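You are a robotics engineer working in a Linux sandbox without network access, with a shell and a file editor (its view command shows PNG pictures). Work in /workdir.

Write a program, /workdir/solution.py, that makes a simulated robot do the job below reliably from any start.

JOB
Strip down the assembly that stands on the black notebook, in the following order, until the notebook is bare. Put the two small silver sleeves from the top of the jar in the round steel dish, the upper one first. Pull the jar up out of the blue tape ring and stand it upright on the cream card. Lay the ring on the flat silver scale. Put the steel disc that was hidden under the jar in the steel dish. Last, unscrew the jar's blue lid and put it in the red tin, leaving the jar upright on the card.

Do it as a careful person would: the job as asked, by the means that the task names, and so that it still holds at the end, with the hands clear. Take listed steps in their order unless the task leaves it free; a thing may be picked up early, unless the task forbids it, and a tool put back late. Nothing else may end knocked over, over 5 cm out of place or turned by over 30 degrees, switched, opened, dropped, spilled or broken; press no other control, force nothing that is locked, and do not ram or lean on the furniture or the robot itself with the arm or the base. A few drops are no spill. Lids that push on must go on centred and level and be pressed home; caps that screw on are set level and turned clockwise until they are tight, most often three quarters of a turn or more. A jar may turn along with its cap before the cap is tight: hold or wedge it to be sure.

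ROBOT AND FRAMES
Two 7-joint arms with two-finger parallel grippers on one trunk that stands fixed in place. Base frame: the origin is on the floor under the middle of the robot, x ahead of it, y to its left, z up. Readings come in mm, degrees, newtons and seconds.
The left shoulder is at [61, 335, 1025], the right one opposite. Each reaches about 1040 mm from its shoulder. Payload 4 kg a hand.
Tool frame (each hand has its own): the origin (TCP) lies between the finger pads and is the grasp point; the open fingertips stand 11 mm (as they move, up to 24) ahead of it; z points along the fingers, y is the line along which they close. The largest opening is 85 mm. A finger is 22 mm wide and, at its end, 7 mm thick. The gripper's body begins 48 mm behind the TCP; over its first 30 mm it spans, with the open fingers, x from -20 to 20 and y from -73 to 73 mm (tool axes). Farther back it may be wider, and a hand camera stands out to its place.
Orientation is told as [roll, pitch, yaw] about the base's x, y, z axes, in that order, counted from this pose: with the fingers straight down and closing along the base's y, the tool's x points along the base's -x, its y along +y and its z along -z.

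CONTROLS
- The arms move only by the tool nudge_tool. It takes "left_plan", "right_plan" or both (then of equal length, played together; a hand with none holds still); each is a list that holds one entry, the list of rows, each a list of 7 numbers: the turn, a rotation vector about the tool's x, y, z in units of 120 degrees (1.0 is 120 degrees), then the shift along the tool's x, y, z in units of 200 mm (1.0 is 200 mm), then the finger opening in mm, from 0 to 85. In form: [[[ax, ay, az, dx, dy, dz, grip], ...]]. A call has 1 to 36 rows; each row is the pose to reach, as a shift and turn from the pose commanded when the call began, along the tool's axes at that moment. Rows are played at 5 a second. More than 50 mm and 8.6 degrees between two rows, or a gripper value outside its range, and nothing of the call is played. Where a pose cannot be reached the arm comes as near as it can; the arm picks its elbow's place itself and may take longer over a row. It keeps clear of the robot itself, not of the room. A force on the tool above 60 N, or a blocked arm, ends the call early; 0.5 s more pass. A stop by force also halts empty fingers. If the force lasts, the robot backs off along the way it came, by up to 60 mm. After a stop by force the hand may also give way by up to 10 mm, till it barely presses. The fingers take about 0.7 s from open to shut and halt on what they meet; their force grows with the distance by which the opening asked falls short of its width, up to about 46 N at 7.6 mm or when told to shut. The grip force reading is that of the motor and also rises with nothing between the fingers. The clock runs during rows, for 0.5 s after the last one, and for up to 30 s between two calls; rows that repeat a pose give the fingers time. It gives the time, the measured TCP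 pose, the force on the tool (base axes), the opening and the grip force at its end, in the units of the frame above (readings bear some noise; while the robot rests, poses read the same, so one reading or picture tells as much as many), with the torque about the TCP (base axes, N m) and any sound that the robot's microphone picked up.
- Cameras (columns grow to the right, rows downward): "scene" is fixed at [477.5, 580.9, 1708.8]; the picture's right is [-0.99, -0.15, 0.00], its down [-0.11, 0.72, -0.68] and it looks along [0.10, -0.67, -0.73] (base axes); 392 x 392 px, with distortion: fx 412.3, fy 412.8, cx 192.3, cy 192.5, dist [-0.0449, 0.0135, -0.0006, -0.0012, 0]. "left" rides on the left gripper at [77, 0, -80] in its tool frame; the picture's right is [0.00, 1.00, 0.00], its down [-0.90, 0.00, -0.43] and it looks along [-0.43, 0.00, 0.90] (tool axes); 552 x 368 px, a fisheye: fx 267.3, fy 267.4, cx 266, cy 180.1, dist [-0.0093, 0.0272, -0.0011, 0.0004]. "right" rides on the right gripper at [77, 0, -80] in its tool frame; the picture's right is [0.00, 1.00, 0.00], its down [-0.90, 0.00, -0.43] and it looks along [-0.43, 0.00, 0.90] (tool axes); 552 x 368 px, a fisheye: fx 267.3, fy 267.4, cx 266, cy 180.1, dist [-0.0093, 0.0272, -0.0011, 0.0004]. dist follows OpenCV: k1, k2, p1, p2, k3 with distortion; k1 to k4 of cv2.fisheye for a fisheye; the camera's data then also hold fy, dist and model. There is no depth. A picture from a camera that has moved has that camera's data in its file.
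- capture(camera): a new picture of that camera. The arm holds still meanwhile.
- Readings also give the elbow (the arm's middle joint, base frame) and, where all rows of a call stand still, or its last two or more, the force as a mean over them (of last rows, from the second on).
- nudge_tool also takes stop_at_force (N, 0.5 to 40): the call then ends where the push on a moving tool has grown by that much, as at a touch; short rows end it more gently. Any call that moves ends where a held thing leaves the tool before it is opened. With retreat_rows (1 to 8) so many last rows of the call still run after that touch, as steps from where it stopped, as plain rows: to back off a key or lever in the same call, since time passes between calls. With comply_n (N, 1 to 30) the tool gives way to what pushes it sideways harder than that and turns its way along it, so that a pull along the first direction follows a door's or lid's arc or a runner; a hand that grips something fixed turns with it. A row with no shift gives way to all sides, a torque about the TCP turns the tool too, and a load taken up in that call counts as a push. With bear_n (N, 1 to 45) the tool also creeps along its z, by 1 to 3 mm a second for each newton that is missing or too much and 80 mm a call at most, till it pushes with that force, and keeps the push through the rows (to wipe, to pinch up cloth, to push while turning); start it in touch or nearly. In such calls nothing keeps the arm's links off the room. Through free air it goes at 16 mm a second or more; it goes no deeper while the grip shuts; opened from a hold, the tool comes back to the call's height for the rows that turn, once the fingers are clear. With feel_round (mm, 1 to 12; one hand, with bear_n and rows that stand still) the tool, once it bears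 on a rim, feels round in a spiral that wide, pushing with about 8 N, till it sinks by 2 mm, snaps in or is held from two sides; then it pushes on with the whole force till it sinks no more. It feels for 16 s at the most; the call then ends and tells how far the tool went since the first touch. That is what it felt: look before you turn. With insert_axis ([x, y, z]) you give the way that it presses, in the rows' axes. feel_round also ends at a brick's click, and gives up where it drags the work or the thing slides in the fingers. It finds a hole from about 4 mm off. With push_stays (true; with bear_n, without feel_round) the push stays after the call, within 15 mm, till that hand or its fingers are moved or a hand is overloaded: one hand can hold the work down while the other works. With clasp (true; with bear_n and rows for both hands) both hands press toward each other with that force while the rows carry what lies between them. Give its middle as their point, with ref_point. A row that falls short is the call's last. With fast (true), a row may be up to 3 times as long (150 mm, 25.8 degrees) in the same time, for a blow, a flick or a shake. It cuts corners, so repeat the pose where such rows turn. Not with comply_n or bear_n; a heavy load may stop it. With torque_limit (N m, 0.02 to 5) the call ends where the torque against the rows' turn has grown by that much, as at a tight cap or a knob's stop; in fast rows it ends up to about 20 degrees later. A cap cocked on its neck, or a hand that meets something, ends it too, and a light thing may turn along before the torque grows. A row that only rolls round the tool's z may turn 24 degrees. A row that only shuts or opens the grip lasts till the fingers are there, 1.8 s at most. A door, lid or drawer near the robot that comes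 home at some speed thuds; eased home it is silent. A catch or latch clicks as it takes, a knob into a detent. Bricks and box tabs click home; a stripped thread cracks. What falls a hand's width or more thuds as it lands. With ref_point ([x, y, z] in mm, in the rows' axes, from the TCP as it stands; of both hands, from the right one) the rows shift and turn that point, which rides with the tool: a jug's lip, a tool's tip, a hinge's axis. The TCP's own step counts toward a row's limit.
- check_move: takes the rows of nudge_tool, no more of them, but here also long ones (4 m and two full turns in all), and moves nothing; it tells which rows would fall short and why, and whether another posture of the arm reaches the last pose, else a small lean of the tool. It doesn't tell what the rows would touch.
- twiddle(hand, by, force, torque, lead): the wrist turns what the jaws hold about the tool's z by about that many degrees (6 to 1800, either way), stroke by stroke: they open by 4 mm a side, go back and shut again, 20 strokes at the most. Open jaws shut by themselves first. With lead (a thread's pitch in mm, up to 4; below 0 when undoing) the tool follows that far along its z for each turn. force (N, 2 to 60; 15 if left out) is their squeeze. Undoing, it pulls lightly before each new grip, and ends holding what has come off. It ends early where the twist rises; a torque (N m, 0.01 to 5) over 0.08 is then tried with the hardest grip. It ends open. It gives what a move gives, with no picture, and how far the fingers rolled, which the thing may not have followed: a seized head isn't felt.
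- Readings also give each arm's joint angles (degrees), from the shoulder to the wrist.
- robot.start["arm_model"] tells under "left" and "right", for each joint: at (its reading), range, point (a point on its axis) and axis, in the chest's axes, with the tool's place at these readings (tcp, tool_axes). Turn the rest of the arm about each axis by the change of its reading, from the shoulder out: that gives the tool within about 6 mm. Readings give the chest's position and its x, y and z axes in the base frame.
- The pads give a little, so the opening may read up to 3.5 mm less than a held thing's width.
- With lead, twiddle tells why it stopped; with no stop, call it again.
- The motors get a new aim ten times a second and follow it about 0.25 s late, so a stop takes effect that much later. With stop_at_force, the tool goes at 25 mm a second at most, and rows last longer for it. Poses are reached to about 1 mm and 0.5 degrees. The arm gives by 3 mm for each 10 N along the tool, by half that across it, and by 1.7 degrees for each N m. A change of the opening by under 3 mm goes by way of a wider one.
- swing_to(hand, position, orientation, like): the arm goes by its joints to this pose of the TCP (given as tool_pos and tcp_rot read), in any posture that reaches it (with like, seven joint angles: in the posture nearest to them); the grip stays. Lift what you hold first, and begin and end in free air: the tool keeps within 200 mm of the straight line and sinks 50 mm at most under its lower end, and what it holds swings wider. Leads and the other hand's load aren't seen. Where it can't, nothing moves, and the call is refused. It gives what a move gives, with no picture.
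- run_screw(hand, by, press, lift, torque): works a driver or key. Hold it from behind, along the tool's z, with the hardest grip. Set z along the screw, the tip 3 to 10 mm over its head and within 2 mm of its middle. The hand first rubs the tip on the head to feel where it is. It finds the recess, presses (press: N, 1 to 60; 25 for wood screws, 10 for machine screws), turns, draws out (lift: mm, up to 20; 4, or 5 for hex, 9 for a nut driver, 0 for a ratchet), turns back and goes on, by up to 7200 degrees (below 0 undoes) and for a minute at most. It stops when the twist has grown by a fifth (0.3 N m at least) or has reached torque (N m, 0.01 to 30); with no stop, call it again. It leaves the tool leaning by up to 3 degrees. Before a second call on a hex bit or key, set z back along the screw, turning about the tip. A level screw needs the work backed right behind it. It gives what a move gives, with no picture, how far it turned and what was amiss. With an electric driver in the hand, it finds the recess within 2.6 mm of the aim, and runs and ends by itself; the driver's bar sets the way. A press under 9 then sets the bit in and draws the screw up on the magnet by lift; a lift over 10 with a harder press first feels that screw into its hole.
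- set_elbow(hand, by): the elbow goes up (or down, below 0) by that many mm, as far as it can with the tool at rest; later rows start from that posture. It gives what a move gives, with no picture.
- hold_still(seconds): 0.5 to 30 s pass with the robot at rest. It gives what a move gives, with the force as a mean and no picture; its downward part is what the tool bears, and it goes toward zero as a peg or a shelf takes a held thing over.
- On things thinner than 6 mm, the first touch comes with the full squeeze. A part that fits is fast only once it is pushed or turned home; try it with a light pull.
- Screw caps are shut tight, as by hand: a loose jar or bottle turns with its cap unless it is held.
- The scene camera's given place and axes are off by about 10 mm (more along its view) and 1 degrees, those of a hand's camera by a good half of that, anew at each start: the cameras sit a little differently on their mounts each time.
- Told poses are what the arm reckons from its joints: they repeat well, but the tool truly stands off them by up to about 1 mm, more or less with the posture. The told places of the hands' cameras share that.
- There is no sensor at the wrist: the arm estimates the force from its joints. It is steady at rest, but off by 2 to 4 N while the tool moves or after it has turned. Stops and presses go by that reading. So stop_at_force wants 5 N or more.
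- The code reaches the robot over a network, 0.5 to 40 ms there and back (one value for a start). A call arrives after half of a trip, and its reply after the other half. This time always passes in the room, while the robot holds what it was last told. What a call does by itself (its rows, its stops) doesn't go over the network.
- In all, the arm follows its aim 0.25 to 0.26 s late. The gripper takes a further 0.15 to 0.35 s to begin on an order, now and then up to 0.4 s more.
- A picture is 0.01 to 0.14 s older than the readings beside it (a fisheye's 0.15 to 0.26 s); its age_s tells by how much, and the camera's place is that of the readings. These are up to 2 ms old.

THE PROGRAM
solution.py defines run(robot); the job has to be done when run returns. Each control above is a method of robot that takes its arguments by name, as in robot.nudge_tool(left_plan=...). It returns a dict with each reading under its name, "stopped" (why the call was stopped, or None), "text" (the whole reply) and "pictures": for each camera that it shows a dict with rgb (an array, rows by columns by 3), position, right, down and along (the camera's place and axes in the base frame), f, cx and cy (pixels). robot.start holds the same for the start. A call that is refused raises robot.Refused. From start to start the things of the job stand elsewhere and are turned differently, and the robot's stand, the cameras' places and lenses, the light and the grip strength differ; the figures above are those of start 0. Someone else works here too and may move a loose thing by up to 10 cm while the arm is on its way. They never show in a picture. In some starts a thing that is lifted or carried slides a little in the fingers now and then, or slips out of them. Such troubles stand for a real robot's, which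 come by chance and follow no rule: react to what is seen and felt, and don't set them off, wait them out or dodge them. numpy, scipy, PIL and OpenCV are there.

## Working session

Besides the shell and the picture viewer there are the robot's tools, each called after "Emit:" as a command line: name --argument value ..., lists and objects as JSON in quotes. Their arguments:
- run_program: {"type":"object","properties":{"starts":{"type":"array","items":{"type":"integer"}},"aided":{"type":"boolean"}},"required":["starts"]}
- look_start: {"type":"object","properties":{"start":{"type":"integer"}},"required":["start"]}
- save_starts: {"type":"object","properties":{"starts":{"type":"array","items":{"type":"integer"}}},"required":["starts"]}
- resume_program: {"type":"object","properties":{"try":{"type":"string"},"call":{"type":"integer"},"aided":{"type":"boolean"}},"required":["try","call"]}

Start 0 reads:
time_s: 0.0
left_tool_pos: [343.2, 154.3, 1170.0]
left_tcp_rot: [0.0, 0.0, 0.0]
left_wrist_force: [0.0, 0.0, 0.0]
left_moment: [0.0, 0.0, 0.0]
left_grip_width: 85.2
left_grasp_force: 0.0
left_joint angles: [13.7, 3.6, -19.5, 80.3, 1.2, 96.3, 147.0]
left_elbow: [84.8, 330.0, 1445.1]
right_tool_pos: [345.3, -148.9, 1170.2]
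right_tcp_rot: [0.0, 0.0, 0.0]
right_wrist_force: [0.0, 0.0, 0.0]
right_moment: [0.0, 0.0, 0.0]
right_grip_width: 85.2
right_grasp_force: 0.1
right_joint angles: [33.6, 3.5, 1.6, 80.2, -0.2, 96.4, 148.0]
right_elbow: [84.0, -320.0, 1444.8]
chest position: [-0.1, -0.1, 1024.8]
chest axes: [[1.0, -0.0002, 0.0], [0.0002, 1.0, 0.0], [0.0, 0.0, 1.0]]
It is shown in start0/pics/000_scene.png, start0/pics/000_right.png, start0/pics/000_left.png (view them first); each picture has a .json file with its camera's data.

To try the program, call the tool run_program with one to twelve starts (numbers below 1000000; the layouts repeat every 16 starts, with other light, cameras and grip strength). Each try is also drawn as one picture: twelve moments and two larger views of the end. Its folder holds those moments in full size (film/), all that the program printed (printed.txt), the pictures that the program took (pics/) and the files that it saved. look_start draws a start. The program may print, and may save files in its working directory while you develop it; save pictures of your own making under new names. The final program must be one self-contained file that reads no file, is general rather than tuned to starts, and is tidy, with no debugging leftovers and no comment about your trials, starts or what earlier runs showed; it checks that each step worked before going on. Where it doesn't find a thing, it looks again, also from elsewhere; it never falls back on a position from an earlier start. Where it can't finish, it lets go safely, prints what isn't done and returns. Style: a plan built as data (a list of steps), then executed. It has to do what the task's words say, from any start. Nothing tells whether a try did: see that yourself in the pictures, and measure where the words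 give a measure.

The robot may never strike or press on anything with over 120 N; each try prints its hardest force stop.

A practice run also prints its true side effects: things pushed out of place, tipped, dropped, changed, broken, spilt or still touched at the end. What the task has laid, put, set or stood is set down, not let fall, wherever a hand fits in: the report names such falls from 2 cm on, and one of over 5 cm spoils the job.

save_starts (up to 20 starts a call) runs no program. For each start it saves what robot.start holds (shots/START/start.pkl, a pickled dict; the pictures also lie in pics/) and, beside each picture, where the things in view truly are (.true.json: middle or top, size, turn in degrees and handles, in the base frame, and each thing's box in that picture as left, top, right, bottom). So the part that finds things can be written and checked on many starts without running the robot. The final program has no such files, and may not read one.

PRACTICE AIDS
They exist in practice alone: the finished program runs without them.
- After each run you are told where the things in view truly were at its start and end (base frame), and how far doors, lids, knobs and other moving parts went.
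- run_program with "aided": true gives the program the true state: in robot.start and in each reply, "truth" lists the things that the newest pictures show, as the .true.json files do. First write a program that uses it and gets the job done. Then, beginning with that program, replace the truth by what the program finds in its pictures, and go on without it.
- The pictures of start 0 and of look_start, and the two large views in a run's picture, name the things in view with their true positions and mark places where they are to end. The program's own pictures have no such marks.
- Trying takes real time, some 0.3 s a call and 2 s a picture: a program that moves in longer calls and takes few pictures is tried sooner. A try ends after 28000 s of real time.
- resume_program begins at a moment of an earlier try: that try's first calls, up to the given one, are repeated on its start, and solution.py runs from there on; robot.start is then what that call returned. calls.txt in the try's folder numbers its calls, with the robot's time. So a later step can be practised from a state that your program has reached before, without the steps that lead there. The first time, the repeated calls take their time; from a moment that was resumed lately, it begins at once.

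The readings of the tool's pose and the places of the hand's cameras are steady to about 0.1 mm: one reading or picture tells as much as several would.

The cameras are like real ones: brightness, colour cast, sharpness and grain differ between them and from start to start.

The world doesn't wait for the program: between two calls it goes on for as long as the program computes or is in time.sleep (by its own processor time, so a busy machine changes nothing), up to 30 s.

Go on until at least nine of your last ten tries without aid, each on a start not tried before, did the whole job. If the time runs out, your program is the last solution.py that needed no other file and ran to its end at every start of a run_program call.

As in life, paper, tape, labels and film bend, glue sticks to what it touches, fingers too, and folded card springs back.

```bash
cd /workdir; ls -laR . | head -50; cat start0/pics/*.json; nproc; python3 -c "import cv2, numpy, scipy; print(cv2.__version__, numpy.__version__, scipy.__version__)"; python3 --version
```

```text
.:
total 16
drwxr-xr-x  4 agent agent 4096 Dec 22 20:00 .
drwxr-xr-x 22 root  root  4096 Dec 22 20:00 ..
drwxr-xr-x  2 agent agent 4096 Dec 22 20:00 pics
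drwxr-xr-x  3 agent agent 4096 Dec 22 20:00 start0

./pics:
total 8
drwxr-xr-x 2 agent agent 4096 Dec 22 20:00 .
drwxr-xr-x 4 agent agent 4096 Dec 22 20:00 ..

./start0:
total 12
drwxr-xr-x 3 agent agent 4096 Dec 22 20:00 .
drwxr-xr-x 4 agent agent 4096 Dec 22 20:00 ..
drwxr-xr-x 2 agent agent 4096 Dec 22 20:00 pics

./start0/pics:
total 844
drwxr-xr-x 2 agent agent   4096 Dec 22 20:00 .
drwxr-xr-x 3 agent agent   4096 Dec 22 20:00 ..
-rw-r--r-- 1 agent agent    271 Jan  1  1970 000_left.json
-rw-r--r-- 1 agent agent 309392 Jan  1  1970 000_left.png
-rw-r--r-- 1 agent agent    271 Jan  1  1970 000_right.json
-rw-r--r-- 1 agent agent 315868 Jan  1  1970 000_right.png
-rw-r--r-- 1 agent agent    277 Jan  1  1970 000_scene.json
-rw-r--r-- 1 agent agent 211786 Jan  1  1970 000_scene.png
{"position": [266.5, 153.8, 1249.5], "right": [0.0011, 1.0, 0.0003], "down": [0.9027, -0.0011, 0.4304], "along": [0.4304, -0.0002, -0.9027], "f": 267.3, "cx": 266.0, "cy": 180.1, "fy": 267.4, "dist": [-0.0093, 0.0272, -0.0011, 0.0004], "model": "fisheye", "age_s": 0.192}{"position": [268.2, -149.2, 1250.9], "right": [0.0003, 1.0, 0.0007], "down": [0.9028, -0.0005, 0.4302], "along": [0.4302, 0.0005, -0.9028], "f": 267.3, "cx": 266.0, "cy": 180.1, "fy": 267.4, "dist": [-0.0093, 0.0272, -0.0011, 0.0004], "model": "fisheye", "age_s": 0.181}{"position": [477.5, 580.9, 1708.8], "right": [-0.9882, -0.1534, 0.0], "down": [-0.1125, 0.7248, -0.6797], "along": [0.1043, -0.6717, -0.7335], "f": 412.3, "cx": 192.3, "cy": 192.5, "fy": 412.8, "dist": [-0.0449, 0.0135, -0.0006, -0.0012, 0], "model": "radial", "age_s": 0.079}2
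4.12.0 2.3.5 1.16.1
Python 3.13.15
```

View /workdir/start0/pics/000_scene.png

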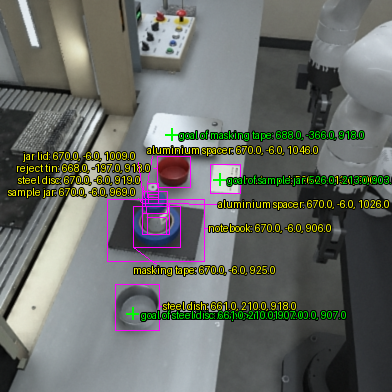

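View /workdir/start0/pics/000_right.png

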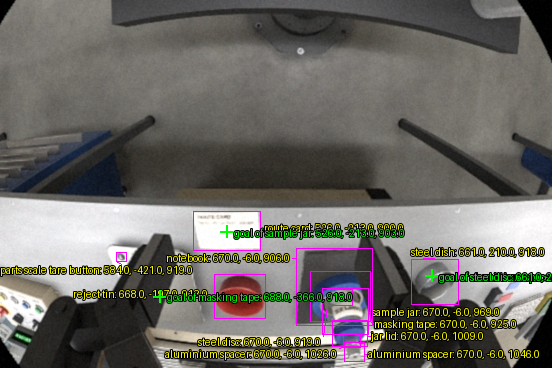

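View /workdir/start0/pics/000_left.png

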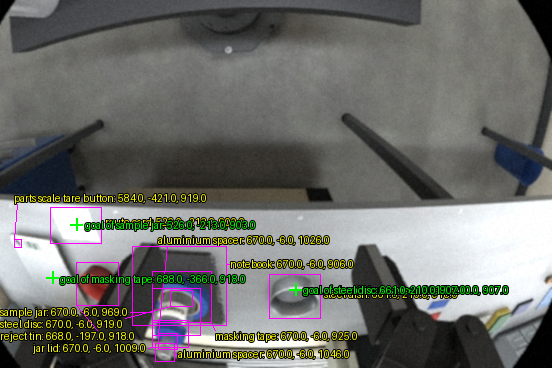

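Emit:
save_starts --starts '[0,1,2,3,4,5,6,7,8,9,10,11,12,13,14,15]'

```text
shots/0: start.pkl, pics/000_scene.true.json, pics/000_right.true.json, pics/000_left.true.json
shots/1: start.pkl, pics/000_scene.true.json, pics/000_right.true.json, pics/000_left.true.json
shots/2: start.pkl, pics/000_scene.true.json, pics/000_right.true.json, pics/000_left.true.json
shots/3: start.pkl, pics/000_scene.true.json, pics/000_right.true.json, pics/000_left.true.json
shots/4: start.pkl, pics/000_scene.true.json, pics/000_right.true.json, pics/000_left.true.json
shots/5: start.pkl, pics/000_scene.true.json, pics/000_right.true.json, pics/000_left.true.json
shots/6: start.pkl, pics/000_scene.true.json, pics/000_right.true.json, pics/000_left.true.json
shots/7: start.pkl, pics/000_scene.true.json, pics/000_right.true.json, pics/000_left.true.json
shots/8: start.pkl, pics/000_scene.true.json, pics/000_right.true.json, pics/000_left.true.json
shots/9: start.pkl, pics/000_scene.true.json, pics/000_right.true.json, pics/000_left.true.json
shots/10: start.pkl, pics/000_scene.true.json, pics/000_right.true.json, pics/000_left.true.json
shots/11: start.pkl, pics/000_scene.true.json, pics/000_right.true.json, pics/000_left.true.json
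shots/12: start.pkl, pics/000_scene.true.json, pics/000_right.true.json, pics/000_left.true.json
shots/13: start.pkl, pics/000_scene.true.json, pics/000_right.true.json, pics/000_left.true.json
shots/14: start.pkl, pics/000_scene.true.json, pics/000_right.true.json, pics/000_left.true.json
shots/15: start.pkl, pics/000_scene.true.json, pics/000_right.true.json, pics/000_left.true.json
```

```bash
cd /workdir; ls -R shots/0; cat shots/0/pics/000_scene.true.json; echo; python3 -c "
import pickle
d=pickle.load(open('shots/0/start.pkl','rb'))
for k,v in d.items():
    if k=='pictures':
        for c,p in v.items(): print(c,{a:(b.shape if hasattr(b,'shape') and a=='rgb' else b) for a,b in p.items()})
    else: print(k,repr(v))
"
```

```text
shots/0:
pics
start.pkl

shots/0/pics:
000_left.json
000_left.png
000_left.true.json
000_right.json
000_right.png
000_right.true.json
000_scene.json
000_scene.png
000_scene.true.json
{"time_s": 0.0, "things": [{"name": "aluminium spacer", "centre": [670.0, -6.0, 1046.0], "size": [22.0, 22.0, 20.0], "yaw": -90.0, "tilt": 0, "foot_top_z": [1036.0, 1056.0], "box": [147, 183, 158, 197]}, {"name": "steel dish", "centre": [661.0, 210.0, 918.0], "size": [90.0, 88.0, 35.0], "yaw": 131.0, "tilt": 0, "foot_top_z": [900.0, 935.0], "box": [115, 284, 159, 330]}, {"name": "aluminium spacer", "centre": [670.0, -6.0, 1026.0], "size": [22.0, 22.0, 20.0], "yaw": -90.0, "tilt": 0, "foot_top_z": [1016.0, 1036.0], "box": [148, 194, 158, 203]}, {"name": "sample jar", "centre": [670.0, -6.0, 969.0], "size": [64.0, 64.0, 88.0], "yaw": -90.0, "tilt": 0, "foot_top_z": [925.0, 1013.0], "box": [142, 203, 169, 234]}, {"name": "route card", "centre": [526.0, -213.0, 900.0], "size": [105.0, 74.0, 0.0], "yaw": 92.0, "tilt": 0, "foot_top_z": [900.0, 900.0], "box": [210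, 164, 240, 193]}, {"name": "masking tape", "centre": [670.0, -6.0, 925.0], "size": [112.0, 112.0, 25.0], "yaw": -90.0, "tilt": 0, "foot_top_z": [913.0, 938.0], "box": [133, 206, 180, 247]}, {"name": "parts scale pan", "top": [688.0, -366.0, 918.0], "size": [146.0, 140.0], "yaw": -90.0}, {"name": "steel disc", "centre": [670.0, -6.0, 919.0], "size": [44.0, 44.0, 12.0], "yaw": -90.0, "tilt": 0, "foot_top_z": [913.0, 925.0], "box": [147, 217, 166, 234]}, {"name": "reject tin", "centre": [668.0, -197.0, 918.0], "size": [90.0, 88.0, 35.0], "yaw": 101.0, "tilt": 0, "foot_top_z": [900.0, 935.0], "box": [157, 156, 190, 187]}, {"name": "jar lid", "centre": [670.0, -6.0, 1009.0], "size": [54.0, 54.0, 15.0], "yaw": -90.0, "tilt": 0, "foot_top_z": [1001.0, 1016.0], "box": [142, 191, 167, 213]}, {"name": "parts scale tare button", "centre": [584.0, -421.0, 919.0], "handles": [[584.0, -421.0, 921.0]], "moves": "slides", "axis": [0.0, 0.0, -1.0], "now": -0.0, "shut_open": [0.0, 2.0]}, {"name": "notebook", "centre": [670.0, -6.0, 906.0], "size": [155.0, 210.0, 13.0], "yaw": -90.0, "tilt": 0, "foot_top_z": [900.0, 913.0], "box": [107, 199, 204, 261]}]}
stopped None
text 'time_s: 0.0\nleft_tool_pos: [343.2, 154.3, 1170.0]\nleft_tcp_rot: [0.0, 0.0, 0.0]\nleft_wrist_force: [0.0, 0.0, 0.0]\nleft_moment: [0.0, 0.0, 0.0]\nleft_grip_width: 85.2\nleft_grasp_force: 0.0\nleft_joint angles: [13.7, 3.6, -19.5, 80.3, 1.2, 96.3, 147.0]\nleft_elbow: [84.8, 330.0, 1445.1]\nright_tool_pos: [345.3, -148.9, 1170.2]\nright_tcp_rot: [0.0, 0.0, 0.0]\nright_wrist_force: [0.0, 0.0, 0.0]\nright_moment: [0.0, 0.0, 0.0]\nright_grip_width: 85.2\nright_grasp_force: 0.1\nright_joint angles: [33.6, 3.5, 1.6, 80.2, -0.2, 96.4, 148.0]\nright_elbow: [84.0, -320.0, 1444.8]\nchest position: [-0.1, -0.1, 1024.8]\nchest axes: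 [[1.0, -0.0002, 0.0], [0.0002, 1.0, 0.0], [0.0, 0.0, 1.0]]'
time_s 0.0
left_tool_pos [343.2, 154.3, 1170.0]
left_tcp_rot [0.0, 0.0, 0.0]
left_wrist_force [0.0, 0.0, 0.0]
left_moment [0.0, 0.0, 0.0]
left_grip_width 85.2
left_grasp_force 0.0
left_joint angles [13.7, 3.6, -19.5, 80.3, 1.2, 96.3, 147.0]
left_elbow [84.8, 330.0, 1445.1]
right_tool_pos [345.3, -148.9, 1170.2]
right_tcp_rot [0.0, 0.0, 0.0]
right_wrist_force [0.0, 0.0, 0.0]
right_moment [0.0, 0.0, 0.0]
right_grip_width 85.2
right_grasp_force 0.1
right_joint angles [33.6, 3.5, 1.6, 80.2, -0.2, 96.4, 148.0]
right_elbow [84.0, -320.0, 1444.8]
chest position [-0.1, -0.1, 1024.8]
chest axes [[1.0, -0.0002, 0.0], [0.0002, 1.0, 0.0], [0.0, 0.0, 1.0]]
scene {'position': array([ 477.5,  580.9, 1708.8]), 'right': array([-0.9882, -0.1534,  0.    ]), 'down': array([-0.1125,  0.7248, -0.6797]), 'along': array([ 0.1043, -0.6717, -0.7335]), 'f': 412.3, 'cx': 192.3, 'cy': 192.5, 'fy': 412.8, 'dist': array([-0.0449,  0.0135, -0.0006, -0.0012,  0.    ]), 'model': 'radial', 'age_s': 0.079, 'rgb': (392, 392, 3)}
right {'position': array([ 268.2, -149.2, 1250.9]), 'right': array([3.e-04, 1.e+00, 7.e-04]), 'down': array([ 9.028e-01, -5.000e-04,  4.302e-01]), 'along': array([ 4.302e-01,  5.000e-04, -9.028e-01]), 'f': 267.3, 'cx': 266.0, 'cy': 180.1, 'fy': 267.4, 'dist': array([-0.0093,  0.0272, -0.0011,  0.0004]), 'model': 'fisheye', 'age_s': 0.181, 'rgb': (368, 552, 3)}
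left {'position': array([ 266.5,  153.8, 1249.5]), 'right': array([1.1e-03, 1.0e+00, 3.0e-04]), 'down': array([ 0.9027, -0.0011,  0.4304]), 'along': array([ 4.304e-01, -2.000e-04, -9.027e-01]), 'f': 267.3, 'cx': 266.0, 'cy': 180.1, 'fy': 267.4, 'dist': array([-0.0093,  0.0272, -0.0011,  0.0004]), 'model': 'fisheye', 'age_s': 0.192, 'rgb': (368, 552, 3)}
arm_model {'left': {'at': [13.66, 3.56, -19.46, 80.34, 1.19, 96.32, 147.03], 'range': [[-175.0, 175.0], [-126.0, 126.0], [-175.0, 175.0], [2.0, 145.0], [-175.0, 175.0], [-117.0, 117.0], [-175.0, 175.0]], 'point': [[60.0, 330.0, -128.4], [61.3, 335.2, 0.0], [75.5, 338.3, 210.0], [84.7, 329.9, 420.1], [255.1, 211.9, 443.1], [343.3, 154.4, 454.7], [343.2, 154.3, 287.2]], 'axis': [[0.0, 0.0, -1.0], [0.2362, 0.9717, 0.0], [0.0604, -0.0147, 0.9981], [0.5458, 0.8376, -0.0207], [0.834, -0.5407, 0.1097], [0.544, 0.8391, -0.0001], [-0.0004, 0.0001, -1.0]], 'slides': [False, False, False, False, False, False, False], 'tcp': [343.1, 154.3, 145.2], 'tool_axes': [[-1.0, -0.0003, 0.0004], [-0.0003, 1.0, 0.0001], [-0.0004, 0.0001, -1.0]]}, 'right': {'at': [33.62, 3.47, 1.6, 80.17, -0.16, 96.37, 147.98], 'range': [[-175.0, 175.0], [-126.0, 126.0], [-175.0, 175.0], [2.0, 145.0], [-175.0, 175.0], [-117.0, 117.0], [-175.0, 175.0]], 'point': [[60.0, -330.0, -128.4], [63.0, -334.5, 0.0], [77.1, -332.7, 210.0], [84.3, -320.3, 420.0], [256.5, -205.0, 443.1], [345.7, -149.0, 454.8], [345.5, -148.7, 287.3]], 'axis': [[0.0, 0.0, 1.0], [-0.5537, 0.8327, 0.0], [-0.0504, -0.0335, -0.9982], [-0.5303, 0.8478, -0.0017], [-0.8425, -0.5272, -0.1108], [-0.5306, 0.8476, 0.0011], [0.0007, -0.0009, 1.0]], 'slides': [False, False, False, False, False, False, False], 'tcp': [345.4, -148.6, 145.3], 'tool_axes': [[-1.0, -0.0005, 0.0007], [-0.0005, 1.0, 0.0009], [-0.0007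, 0.0009, -1.0]]}}
```

```bash
cd /workdir; cat > summ.py <<'E'
import json,glob,pickle
for s in range(16):
    T={}
    for c in ['scene','left','right']:
        for t in json.load(open(f'shots/{s}/pics/000_{c}.true.json'))['things']:
            T.setdefault((t['name'],tuple(t.get('centre',t.get('top')))),t)
    d=pickle.load(open(f'shots/{s}/start.pkl','rb'))
    print('---',s,d['left_tool_pos'],d['right_tool_pos'],d['chest position'],d['pictures']['scene']['position'],d['pictures']['scene']['along'],d['pictures']['scene']['f'],d['pictures']['left']['f'])
    for k,t in sorted(T.items()):
        print('   ',k[0],k[1],t.get('size'),t.get('yaw'),t.get('foot_top_z'))
E
python3 summ.py
python3 -c "
import cv2,numpy as np
ims=[cv2.imread(f'shots/{s}/pics/000_scene.png') for s in range(16)]
cv2.imwrite('m_scene.png',np.vstack([np.hstack(ims[i*4:i*4+4]) for i in range(4)]))
"
```

```text
--- 0 [343.2, 154.3, 1170.0] [345.3, -148.9, 1170.2] [-0.1, -0.1, 1024.8] [ 477.5  580.9 1708.8] [ 0.1043 -0.6717 -0.7335] 412.3 267.3
    aluminium spacer (670.0, -6.0, 1026.0) [22.0, 22.0, 20.0] -90.0 [1016.0, 1036.0]
    aluminium spacer (670.0, -6.0, 1046.0) [22.0, 22.0, 20.0] -90.0 [1036.0, 1056.0]
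    jar lid (670.0, -6.0, 1009.0) [54.0, 54.0, 15.0] -90.0 [1001.0, 1016.0]
    masking tape (670.0, -6.0, 925.0) [112.0, 112.0, 25.0] -90.0 [913.0, 938.0]
    notebook (670.0, -6.0, 906.0) [155.0, 210.0, 13.0] -90.0 [900.0, 913.0]
    parts scale pan (688.0, -366.0, 918.0) [146.0, 140.0] -90.0 None
    parts scale tare button (584.0, -421.0, 919.0) None None None
    reject tin (668.0, -197.0, 918.0) [90.0, 88.0, 35.0] 101.0 [900.0, 935.0]
    route card (526.0, -213.0, 900.0) [105.0, 74.0, 0.0] 92.0 [900.0, 900.0]
    sample jar (670.0, -6.0, 969.0) [64.0, 64.0, 88.0] -90.0 [925.0, 1013.0]
    steel disc (670.0, -6.0, 919.0) [44.0, 44.0, 12.0] -90.0 [913.0, 925.0]
    steel dish (661.0, 210.0, 918.0) [90.0, 88.0, 35.0] 131.0 [900.0, 935.0]
--- 1 [398.7, 229.1, 1170.3] [367.1, -80.8, 1169.7] [0.2, -0.0, 1024.8] [1298.9 -178.2 1593.7] [-0.741   0.2447 -0.6254] 360.0 267.3
    aluminium spacer (627.0, 100.0, 1026.0) [22.0, 22.0, 20.0] -90.0 [1016.0, 1036.0]
    aluminium spacer (627.0, 100.0, 1046.0) [22.0, 22.0, 20.0] -90.0 [1036.0, 1056.0]
    jar lid (627.0, 100.0, 1009.0) [54.0, 54.0, 15.0] -90.0 [1001.0, 1016.0]
    masking tape (627.0, 100.0, 925.0) [112.0, 112.0, 25.0] -90.0 [913.0, 938.0]
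    notebook (627.0, 100.0, 906.0) [155.0, 210.0, 13.0] -90.0 [900.0, 913.0]
    parts scale (627.0, -260.0, 909.0) [170.0, 220.0, 18.0] -90.0 [900.0, 918.0]
    parts scale pan (645.0, -260.0, 918.0) [146.0, 140.0] -90.0 None
    parts scale tare button (541.0, -315.0, 919.0) None None None
    reject tin (808.0, -138.0, 918.0) [90.0, 88.0, 35.0] 7.0 [900.0, 935.0]
    route card (612.0, -61.0, 900.0) [105.0, 74.0, 0.0] -180.0 [900.0, 900.0]
    sample jar (627.0, 100.0, 969.0) [64.0, 64.0, 88.0] -90.0 [925.0, 1013.0]
    steel disc (627.0, 100.0, 919.0) [44.0, 44.0, 12.0] -90.0 [913.0, 925.0]
    steel dish (765.0, 391.0, 918.0) [90.0, 88.0, 35.0] -66.0 [900.0, 935.0]
--- 2 [320.2, 197.4, 1200.0] [366.7, -83.6, 1211.3] [-0.1, -0.2, 1024.8] [ 557.3 -602.9 1640.3] [ 0.0633  0.7086 -0.7027] 404.9 267.3
    aluminium spacer (663.0, 150.0, 1026.0) [22.0, 22.0, 20.0] -90.0 [1016.0, 1036.0]
    aluminium spacer (663.0, 150.0, 1046.0) [22.0, 22.0, 20.0] -90.0 [1036.0, 1056.0]
    jar lid (663.0, 150.0, 1009.0) [54.0, 54.0, 15.0] -90.0 [1001.0, 1016.0]
    masking tape (663.0, 150.0, 925.0) [112.0, 112.0, 25.0] -90.0 [913.0, 938.0]
    parts scale (663.0, -210.0, 909.0) [170.0, 220.0, 18.0] -90.0 [900.0, 918.0]
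    parts scale pan (681.0, -210.0, 918.0) [146.0, 140.0] -90.0 None
    parts scale tare button (577.0, -265.0, 919.0) None None None
    reject tin (839.0, -123.0, 918.0) [90.0, 88.0, 35.0] 81.0 [900.0, 935.0]
    route card (603.0, 8.0, 900.0) [105.0, 74.0, 0.0] -177.0 [900.0, 900.0]
    sample jar (663.0, 150.0, 969.0) [64.0, 64.0, 88.0] -90.0 [925.0, 1013.0]
    steel disc (663.0, 150.0, 919.0) [44.0, 44.0, 12.0] -90.0 [913.0, 925.0]
    steel dish (679.0, 536.0, 918.0) [90.0, 88.0, 35.0] -26.0 [900.0, 935.0]
--- 3 [348.4, 141.8, 1203.4] [353.0, -130.7, 1169.7] [-0.1, -0.1, 1024.8] [ 742.   612.2 1709.5] [-0.1872 -0.6135 -0.7672] 369.5 267.3
    aluminium spacer (670.0, 11.0, 1026.0) [22.0, 22.0, 20.0] -90.0 [1016.0, 1036.0]
    aluminium spacer (670.0, 11.0, 1046.0) [22.0, 22.0, 20.0] -90.0 [1036.0, 1056.0]
    jar lid (670.0, 11.0, 1009.0) [54.0, 54.0, 15.0] -90.0 [1001.0, 1016.0]
    masking tape (670.0, 11.0, 925.0) [112.0, 112.0, 25.0] -90.0 [913.0, 938.0]
    notebook (670.0, 11.0, 906.0) [155.0, 210.0, 13.0] -90.0 [900.0, 913.0]
    parts scale pan (688.0, -349.0, 918.0) [146.0, 140.0] -90.0 None
    parts scale tare button (584.0, -404.0, 919.0) None None None
    reject tin (788.0, -153.0, 918.0) [90.0, 88.0, 35.0] 121.0 [900.0, 935.0]
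    route card (643.0, -136.0, 900.0) [105.0, 74.0, 0.0] -11.0 [900.0, 900.0]
    sample jar (670.0, 11.0, 969.0) [64.0, 64.0, 88.0] -90.0 [925.0, 1013.0]
    steel disc (670.0, 11.0, 919.0) [44.0, 44.0, 12.0] -90.0 [913.0, 925.0]
    steel dish (779.0, 303.0, 918.0) [90.0, 88.0, 35.0] -29.0 [900.0, 935.0]
--- 4 [409.9, 208.4, 1170.0] [357.0, -117.1, 1215.7] [-0.1, 0.1, 1024.7] [1243.6  286.8 1565.9] [-0.7776 -0.2634 -0.5709] 374.4 267.3
    aluminium spacer (569.0, 100.0, 1026.0) [22.0, 22.0, 20.0] -90.0 [1016.0, 1036.0]
    aluminium spacer (569.0, 100.0, 1046.0) [22.0, 22.0, 20.0] -90.0 [1036.0, 1056.0]
    jar lid (569.0, 100.0, 1009.0) [54.0, 54.0, 15.0] -90.0 [1001.0, 1016.0]
    masking tape (569.0, 100.0, 925.0) [112.0, 112.0, 25.0] -90.0 [913.0, 938.0]
    notebook (569.0, 100.0, 906.0) [155.0, 210.0, 13.0] -90.0 [900.0, 913.0]
    parts scale (569.0, -260.0, 909.0) [170.0, 220.0, 18.0] -90.0 [900.0, 918.0]
    parts scale pan (587.0, -260.0, 918.0) [146.0, 140.0] -90.0 None
    parts scale tare button (483.0, -315.0, 919.0) None None None
    reject tin (726.0, -90.0, 918.0) [90.0, 88.0, 35.0] -97.0 [900.0, 935.0]
    route card (525.0, -60.0, 900.0) [105.0, 74.0, 0.0] -16.0 [900.0, 900.0]
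    sample jar (569.0, 100.0, 969.0) [64.0, 64.0, 88.0] -90.0 [925.0, 1013.0]
    steel disc (569.0, 100.0, 919.0) [44.0, 44.0, 12.0] -90.0 [913.0, 925.0]
    steel dish (637.0, 402.0, 918.0) [90.0, 88.0, 35.0] 4.0 [900.0, 935.0]
--- 5 [378.7, 260.8, 1170.2] [371.3, -62.9, 1170.0] [-0.0, 0.1, 1024.6] [ 554.5 -589.7 1638.2] [-0.0445  0.7039 -0.7089] 393.5 267.3
    aluminium spacer (670.0, 175.0, 1026.0) [22.0, 22.0, 20.0] -90.0 [1016.0, 1036.0]
    aluminium spacer (670.0, 175.0, 1046.0) [22.0, 22.0, 20.0] -90.0 [1036.0, 1056.0]
    jar lid (670.0, 175.0, 1009.0) [54.0, 54.0, 15.0] -90.0 [1001.0, 1016.0]
    masking tape (670.0, 175.0, 925.0) [112.0, 112.0, 25.0] -90.0 [913.0, 938.0]
    notebook (670.0, 175.0, 906.0) [155.0, 210.0, 13.0] -90.0 [900.0, 913.0]
    parts scale (670.0, -185.0, 909.0) [170.0, 220.0, 18.0] -90.0 [900.0, 918.0]
    parts scale pan (688.0, -185.0, 918.0) [146.0, 140.0] -90.0 None
    parts scale tare button (584.0, -240.0, 919.0) None None None
    reject tin (723.0, -5.0, 918.0) [90.0, 88.0, 35.0] 5.0 [900.0, 935.0]
    route card (542.0, 4.0, 900.0) [105.0, 74.0, 0.0] 108.0 [900.0, 900.0]
    sample jar (670.0, 175.0, 969.0) [64.0, 64.0, 88.0] -90.0 [925.0, 1013.0]
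    steel disc (670.0, 175.0, 919.0) [44.0, 44.0, 12.0] -90.0 [913.0, 925.0]
    steel dish (813.0, 540.0, 918.0) [90.0, 88.0, 35.0] 148.0 [900.0, 935.0]
--- 6 [362.8, 99.8, 1169.6] [353.4, -129.4, 1170.1] [0.0, 0.0, 1024.9] [ 713.6  730.6 1604.4] [-0.1438 -0.7447 -0.6518] 397.7 267.3
    aluminium spacer (670.0, -2.0, 1026.0) [22.0, 22.0, 20.0] -90.0 [1016.0, 1036.0]
    aluminium spacer (670.0, -2.0, 1046.0) [22.0, 22.0, 20.0] -90.0 [1036.0, 1056.0]
    jar lid (670.0, -2.0, 1009.0) [54.0, 54.0, 15.0] -90.0 [1001.0, 1016.0]
    masking tape (670.0, -2.0, 925.0) [112.0, 112.0, 25.0] -90.0 [913.0, 938.0]
    notebook (670.0, -2.0, 906.0) [155.0, 210.0, 13.0] -90.0 [900.0, 913.0]
    parts scale pan (688.0, -362.0, 918.0) [146.0, 140.0] -90.0 None
    parts scale tare button (584.0, -417.0, 919.0) None None None
    reject tin (793.0, -150.0, 918.0) [90.0, 88.0, 35.0] -72.0 [900.0, 935.0]
    route card (624.0, -187.0, 900.0) [105.0, 74.0, 0.0] 167.0 [900.0, 900.0]
    sample jar (670.0, -2.0, 969.0) [64.0, 64.0, 88.0] -90.0 [925.0, 1013.0]
    steel disc (670.0, -2.0, 919.0) [44.0, 44.0, 12.0] -90.0 [913.0, 925.0]
    steel dish (612.0, 338.0, 918.0) [90.0, 88.0, 35.0] -79.0 [900.0, 935.0]
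--- 7 [382.2, 255.8, 1170.1] [364.2, -94.8, 1169.8] [0.1, 0.0, 1024.6] [ 642.4  620.3 1777.5] [-0.0683 -0.5463 -0.8348] 371.5 267.3
    aluminium spacer (651.0, 150.0, 1026.0) [22.0, 22.0, 20.0] -90.0 [1016.0, 1036.0]
    aluminium spacer (651.0, 150.0, 1046.0) [22.0, 22.0, 20.0] -90.0 [1036.0, 1056.0]
    jar lid (651.0, 150.0, 1009.0) [54.0, 54.0, 15.0] -90.0 [1001.0, 1016.0]
    masking tape (651.0, 150.0, 925.0) [112.0, 112.0, 25.0] -90.0 [913.0, 938.0]
    notebook (651.0, 150.0, 906.0) [155.0, 210.0, 13.0] -90.0 [900.0, 913.0]
    parts scale (651.0, -210.0, 909.0) [170.0, 220.0, 18.0] -90.0 [900.0, 918.0]
    parts scale pan (669.0, -210.0, 918.0) [146.0, 140.0] -90.0 None
    parts scale tare button (565.0, -265.0, 919.0) None None None
    reject tin (823.0, 49.0, 918.0) [90.0, 88.0, 35.0] -90.0 [900.0, 935.0]
    route card (612.0, -7.0, 900.0) [105.0, 74.0, 0.0] -58.0 [900.0, 900.0]
    sample jar (651.0, 150.0, 969.0) [64.0, 64.0, 88.0] -90.0 [925.0, 1013.0]
    steel disc (651.0, 150.0, 919.0) [44.0, 44.0, 12.0] -90.0 [913.0, 925.0]
    steel dish (696.0, 390.0, 918.0) [90.0, 88.0, 35.0] -137.0 [900.0, 935.0]
--- 8 [309.8, 213.8, 1216.0] [351.6, -135.2, 1169.8] [-0.1, -0.2, 1024.8] [ 459.8 -443.6 1825.6] [ 0.0903  0.4792 -0.873 ] 421.3 267.3
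    aluminium spacer (604.0, 100.0, 1026.0) [22.0, 22.0, 20.0] -90.0 [1016.0, 1036.0]
    aluminium spacer (604.0, 100.0, 1046.0) [22.0, 22.0, 20.0] -90.0 [1036.0, 1056.0]
    jar lid (604.0, 100.0, 1009.0) [54.0, 54.0, 15.0] -90.0 [1001.0, 1016.0]
    masking tape (604.0, 100.0, 925.0) [112.0, 112.0, 25.0] -90.0 [913.0, 938.0]
    notebook (604.0, 100.0, 906.0) [155.0, 210.0, 13.0] -90.0 [900.0, 913.0]
    parts scale (604.0, -260.0, 909.0) [170.0, 220.0, 18.0] -90.0 [900.0, 918.0]
    parts scale pan (622.0, -260.0, 918.0) [146.0, 140.0] -90.0 None
    parts scale tare button (518.0, -315.0, 919.0) None None None
    reject tin (731.0, -48.0, 918.0) [90.0, 88.0, 35.0] -164.0 [900.0, 935.0]
    route card (564.0, -68.0, 900.0) [105.0, 74.0, 0.0] 34.0 [900.0, 900.0]
    sample jar (604.0, 100.0, 969.0) [64.0, 64.0, 88.0] -90.0 [925.0, 1013.0]
    steel disc (604.0, 100.0, 919.0) [44.0, 44.0, 12.0] -90.0 [913.0, 925.0]
    steel dish (781.0, 427.0, 918.0) [90.0, 88.0, 35.0] 28.0 [900.0, 935.0]
--- 9 [333.5, 174.8, 1214.0] [338.8, -163.9, 1206.2] [-0.2, -0.1, 1024.8] [ 574.7  478.4 1808. ] [-0.0705 -0.5301 -0.845 ] 426.1 267.3
    aluminium spacer (709.0, 50.0, 1026.0) [22.0, 22.0, 20.0] -90.0 [1016.0, 1036.0]
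    aluminium spacer (709.0, 50.0, 1046.0) [22.0, 22.0, 20.0] -90.0 [1036.0, 1056.0]
    jar lid (709.0, 50.0, 1009.0) [54.0, 54.0, 15.0] -90.0 [1001.0, 1016.0]
    masking tape (709.0, 50.0, 925.0) [112.0, 112.0, 25.0] -90.0 [913.0, 938.0]
    parts scale pan (727.0, -310.0, 918.0) [146.0, 140.0] -90.0 None
    reject tin (726.0, -136.0, 918.0) [90.0, 88.0, 35.0] 54.0 [900.0, 935.0]
    route card (546.0, -167.0, 900.0) [105.0, 74.0, 0.0] -88.0 [900.0, 900.0]
    sample jar (709.0, 50.0, 969.0) [64.0, 64.0, 88.0] -90.0 [925.0, 1013.0]
    steel disc (709.0, 50.0, 919.0) [44.0, 44.0, 12.0] -90.0 [913.0, 925.0]
    steel dish (588.0, 226.0, 918.0) [90.0, 88.0, 35.0] 43.0 [900.0, 935.0]
--- 10 [375.5, 265.4, 1170.1] [364.7, -90.7, 1170.1] [-0.0, 0.1, 1024.7] [ 486.  -585.2 1697.9] [ 0.0966  0.6354 -0.7661] 410.8 267.3
    aluminium spacer (608.0, 100.0, 1026.0) [22.0, 22.0, 20.0] -90.0 [1016.0, 1036.0]
    aluminium spacer (608.0, 100.0, 1046.0) [22.0, 22.0, 20.0] -90.0 [1036.0, 1056.0]
    jar lid (608.0, 100.0, 1009.0) [54.0, 54.0, 15.0] -90.0 [1001.0, 1016.0]
    masking tape (608.0, 100.0, 925.0) [112.0, 112.0, 25.0] -90.0 [913.0, 938.0]
    notebook (608.0, 100.0, 906.0) [155.0, 210.0, 13.0] -90.0 [900.0, 913.0]
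    parts scale (608.0, -260.0, 909.0) [170.0, 220.0, 18.0] -90.0 [900.0, 918.0]
    parts scale pan (626.0, -260.0, 918.0) [146.0, 140.0] -90.0 None
    parts scale tare button (522.0, -315.0, 919.0) None None None
    reject tin (801.0, -63.0, 918.0) [90.0, 88.0, 35.0] 16.0 [900.0, 935.0]
    route card (578.0, -71.0, 900.0) [105.0, 74.0, 0.0] 46.0 [900.0, 900.0]
    sample jar (608.0, 100.0, 969.0) [64.0, 64.0, 88.0] -90.0 [925.0, 1013.0]
    steel disc (608.0, 100.0, 919.0) [44.0, 44.0, 12.0] -90.0 [913.0, 925.0]
    steel dish (625.0, 460.0, 918.0) [90.0, 88.0, 35.0] 51.0 [900.0, 935.0]
--- 11 [374.9, 266.2, 1169.9] [355.5, -122.6, 1169.9] [0.0, -0.0, 1024.7] [ 844.8 -438.1 1763.3] [-0.2708  0.4789 -0.8351] 382.6 267.3
    aluminium spacer (672.0, 150.0, 1026.0) [22.0, 22.0, 20.0] -90.0 [1016.0, 1036.0]
    aluminium spacer (672.0, 150.0, 1046.0) [22.0, 22.0, 20.0] -90.0 [1036.0, 1056.0]
    jar lid (672.0, 150.0, 1009.0) [54.0, 54.0, 15.0] -90.0 [1001.0, 1016.0]
    masking tape (672.0, 150.0, 925.0) [112.0, 112.0, 25.0] -90.0 [913.0, 938.0]
    notebook (672.0, 150.0, 906.0) [155.0, 210.0, 13.0] -90.0 [900.0, 913.0]
    parts scale (672.0, -210.0, 909.0) [170.0, 220.0, 18.0] -90.0 [900.0, 918.0]
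    parts scale pan (690.0, -210.0, 918.0) [146.0, 140.0] -90.0 None
    parts scale tare button (586.0, -265.0, 919.0) None None None
    reject tin (842.0, 42.0, 918.0) [90.0, 88.0, 35.0] 12.0 [900.0, 935.0]
    route card (608.0, -16.0, 900.0) [105.0, 74.0, 0.0] -165.0 [900.0, 900.0]
    sample jar (672.0, 150.0, 969.0) [64.0, 64.0, 88.0] -90.0 [925.0, 1013.0]
    steel disc (672.0, 150.0, 919.0) [44.0, 44.0, 12.0] -90.0 [913.0, 925.0]
    steel dish (851.0, 203.0, 918.0) [90.0, 88.0, 35.0] -113.0 [900.0, 935.0]
--- 12 [393.0, 239.0, 1169.9] [352.7, -131.6, 1169.7] [-0.1, -0.0, 1024.8] [ 762.3 -530.9 1738.3] [-0.2608  0.5078 -0.821 ] 381.5 267.3
    aluminium spacer (611.0, 100.0, 1026.0) [22.0, 22.0, 20.0] -90.0 [1016.0, 1036.0]
    aluminium spacer (611.0, 100.0, 1046.0) [22.0, 22.0, 20.0] -90.0 [1036.0, 1056.0]
    jar lid (611.0, 100.0, 1009.0) [54.0, 54.0, 15.0] -90.0 [1001.0, 1016.0]
    masking tape (611.0, 100.0, 925.0) [112.0, 112.0, 25.0] -90.0 [913.0, 938.0]
    notebook (611.0, 100.0, 906.0) [155.0, 210.0, 13.0] -90.0 [900.0, 913.0]
    parts scale (611.0, -260.0, 909.0) [170.0, 220.0, 18.0] -90.0 [900.0, 918.0]
    parts scale pan (629.0, -260.0, 918.0) [146.0, 140.0] -90.0 None
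    parts scale tare button (525.0, -315.0, 919.0) None None None
    reject tin (799.0, -222.0, 918.0) [90.0, 88.0, 35.0] 79.0 [900.0, 935.0]
    route card (764.0, -55.0, 900.0) [105.0, 74.0, 0.0] 172.0 [900.0, 900.0]
    sample jar (611.0, 100.0, 969.0) [64.0, 64.0, 88.0] -90.0 [925.0, 1013.0]
    steel disc (611.0, 100.0, 919.0) [44.0, 44.0, 12.0] -90.0 [913.0, 925.0]
    steel dish (614.0, 406.0, 918.0) [90.0, 88.0, 35.0] -73.0 [900.0, 935.0]
--- 13 [343.3, 154.4, 1210.2] [357.4, -116.6, 1170.4] [0.1, -0.2, 1024.9] [ 490.4  429.3 1811.6] [ 0.1018 -0.5349 -0.8387] 438.2 267.3
    aluminium spacer (657.0, 50.0, 1026.0) [22.0, 22.0, 20.0] -90.0 [1016.0, 1036.0]
    aluminium spacer (657.0, 50.0, 1046.0) [22.0, 22.0, 20.0] -90.0 [1036.0, 1056.0]
    jar lid (657.0, 50.0, 1009.0) [54.0, 54.0, 15.0] -90.0 [1001.0, 1016.0]
    masking tape (657.0, 50.0, 925.0) [112.0, 112.0, 25.0] -90.0 [913.0, 938.0]
    notebook (657.0, 50.0, 906.0) [155.0, 210.0, 13.0] -90.0 [900.0, 913.0]
    parts scale (657.0, -310.0, 909.0) [170.0, 220.0, 18.0] -90.0 [900.0, 918.0]
    parts scale pan (675.0, -310.0, 918.0) [146.0, 140.0] -90.0 None
    parts scale tare button (571.0, -365.0, 919.0) None None None
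    reject tin (685.0, -154.0, 918.0) [90.0, 88.0, 35.0] -1.0 [900.0, 935.0]
    route card (492.0, -90.0, 900.0) [105.0, 74.0, 0.0] 2.0 [900.0, 900.0]
    sample jar (657.0, 50.0, 969.0) [64.0, 64.0, 88.0] -90.0 [925.0, 1013.0]
    steel disc (657.0, 50.0, 919.0) [44.0, 44.0, 12.0] -90.0 [913.0, 925.0]
    steel dish (712.0, 191.0, 918.0) [90.0, 88.0, 35.0] -92.0 [900.0, 935.0]
--- 14 [401.8, 223.6, 1170.0] [357.4, -117.4, 1169.7] [0.1, 0.1, 1024.9] [ 544.9 -570.4 1799.2] [ 0.0271  0.5648 -0.8248] 428.1 267.3
    aluminium spacer (609.0, 100.0, 1026.0) [22.0, 22.0, 20.0] -90.0 [1016.0, 1036.0]
    aluminium spacer (609.0, 100.0, 1046.0) [22.0, 22.0, 20.0] -90.0 [1036.0, 1056.0]
    jar lid (609.0, 100.0, 1009.0) [54.0, 54.0, 15.0] -90.0 [1001.0, 1016.0]
    masking tape (609.0, 100.0, 925.0) [112.0, 112.0, 25.0] -90.0 [913.0, 938.0]
    notebook (609.0, 100.0, 906.0) [155.0, 210.0, 13.0] -90.0 [900.0, 913.0]
    parts scale (609.0, -260.0, 909.0) [170.0, 220.0, 18.0] -90.0 [900.0, 918.0]
    parts scale pan (627.0, -260.0, 918.0) [146.0, 140.0] -90.0 None
    parts scale tare button (523.0, -315.0, 919.0) None None None
    reject tin (801.0, -267.0, 918.0) [90.0, 88.0, 35.0] 116.0 [900.0, 935.0]
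    route card (538.0, -70.0, 900.0) [105.0, 74.0, 0.0] -101.0 [900.0, 900.0]
    sample jar (609.0, 100.0, 969.0) [64.0, 64.0, 88.0] -90.0 [925.0, 1013.0]
    steel disc (609.0, 100.0, 919.0) [44.0, 44.0, 12.0] -90.0 [913.0, 925.0]
    steel dish (567.0, 351.0, 918.0) [90.0, 88.0, 35.0] 40.0 [900.0, 935.0]
--- 15 [387.6, 247.9, 1170.0] [351.1, -135.9, 1169.7] [-0.2, 0.0, 1024.9] [ 739.3 -635.5 1609.8] [-0.2272  0.675  -0.7019] 377.6 267.3
    aluminium spacer (606.0, 100.0, 1026.0) [22.0, 22.0, 20.0] -90.0 [1016.0, 1036.0]
    aluminium spacer (606.0, 100.0, 1046.0) [22.0, 22.0, 20.0] -90.0 [1036.0, 1056.0]
    jar lid (606.0, 100.0, 1009.0) [54.0, 54.0, 15.0] -90.0 [1001.0, 1016.0]
    masking tape (606.0, 100.0, 925.0) [112.0, 112.0, 25.0] -90.0 [913.0, 938.0]
    notebook (606.0, 100.0, 906.0) [155.0, 210.0, 13.0] -90.0 [900.0, 913.0]
    parts scale (606.0, -260.0, 909.0) [170.0, 220.0, 18.0] -90.0 [900.0, 918.0]
    parts scale pan (624.0, -260.0, 918.0) [146.0, 140.0] -90.0 None
    parts scale tare button (520.0, -315.0, 919.0) None None None
    reject tin (802.0, 33.0, 918.0) [90.0, 88.0, 35.0] -130.0 [900.0, 935.0]
    route card (584.0, -66.0, 900.0) [105.0, 74.0, 0.0] 81.0 [900.0, 900.0]
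    sample jar (606.0, 100.0, 969.0) [64.0, 64.0, 88.0] -90.0 [925.0, 1013.0]
    steel disc (606.0, 100.0, 919.0) [44.0, 44.0, 12.0] -90.0 [913.0, 925.0]
    steel dish (622.0, 272.0, 918.0) [90.0, 88.0, 35.0] 137.0 [900.0, 935.0]
```

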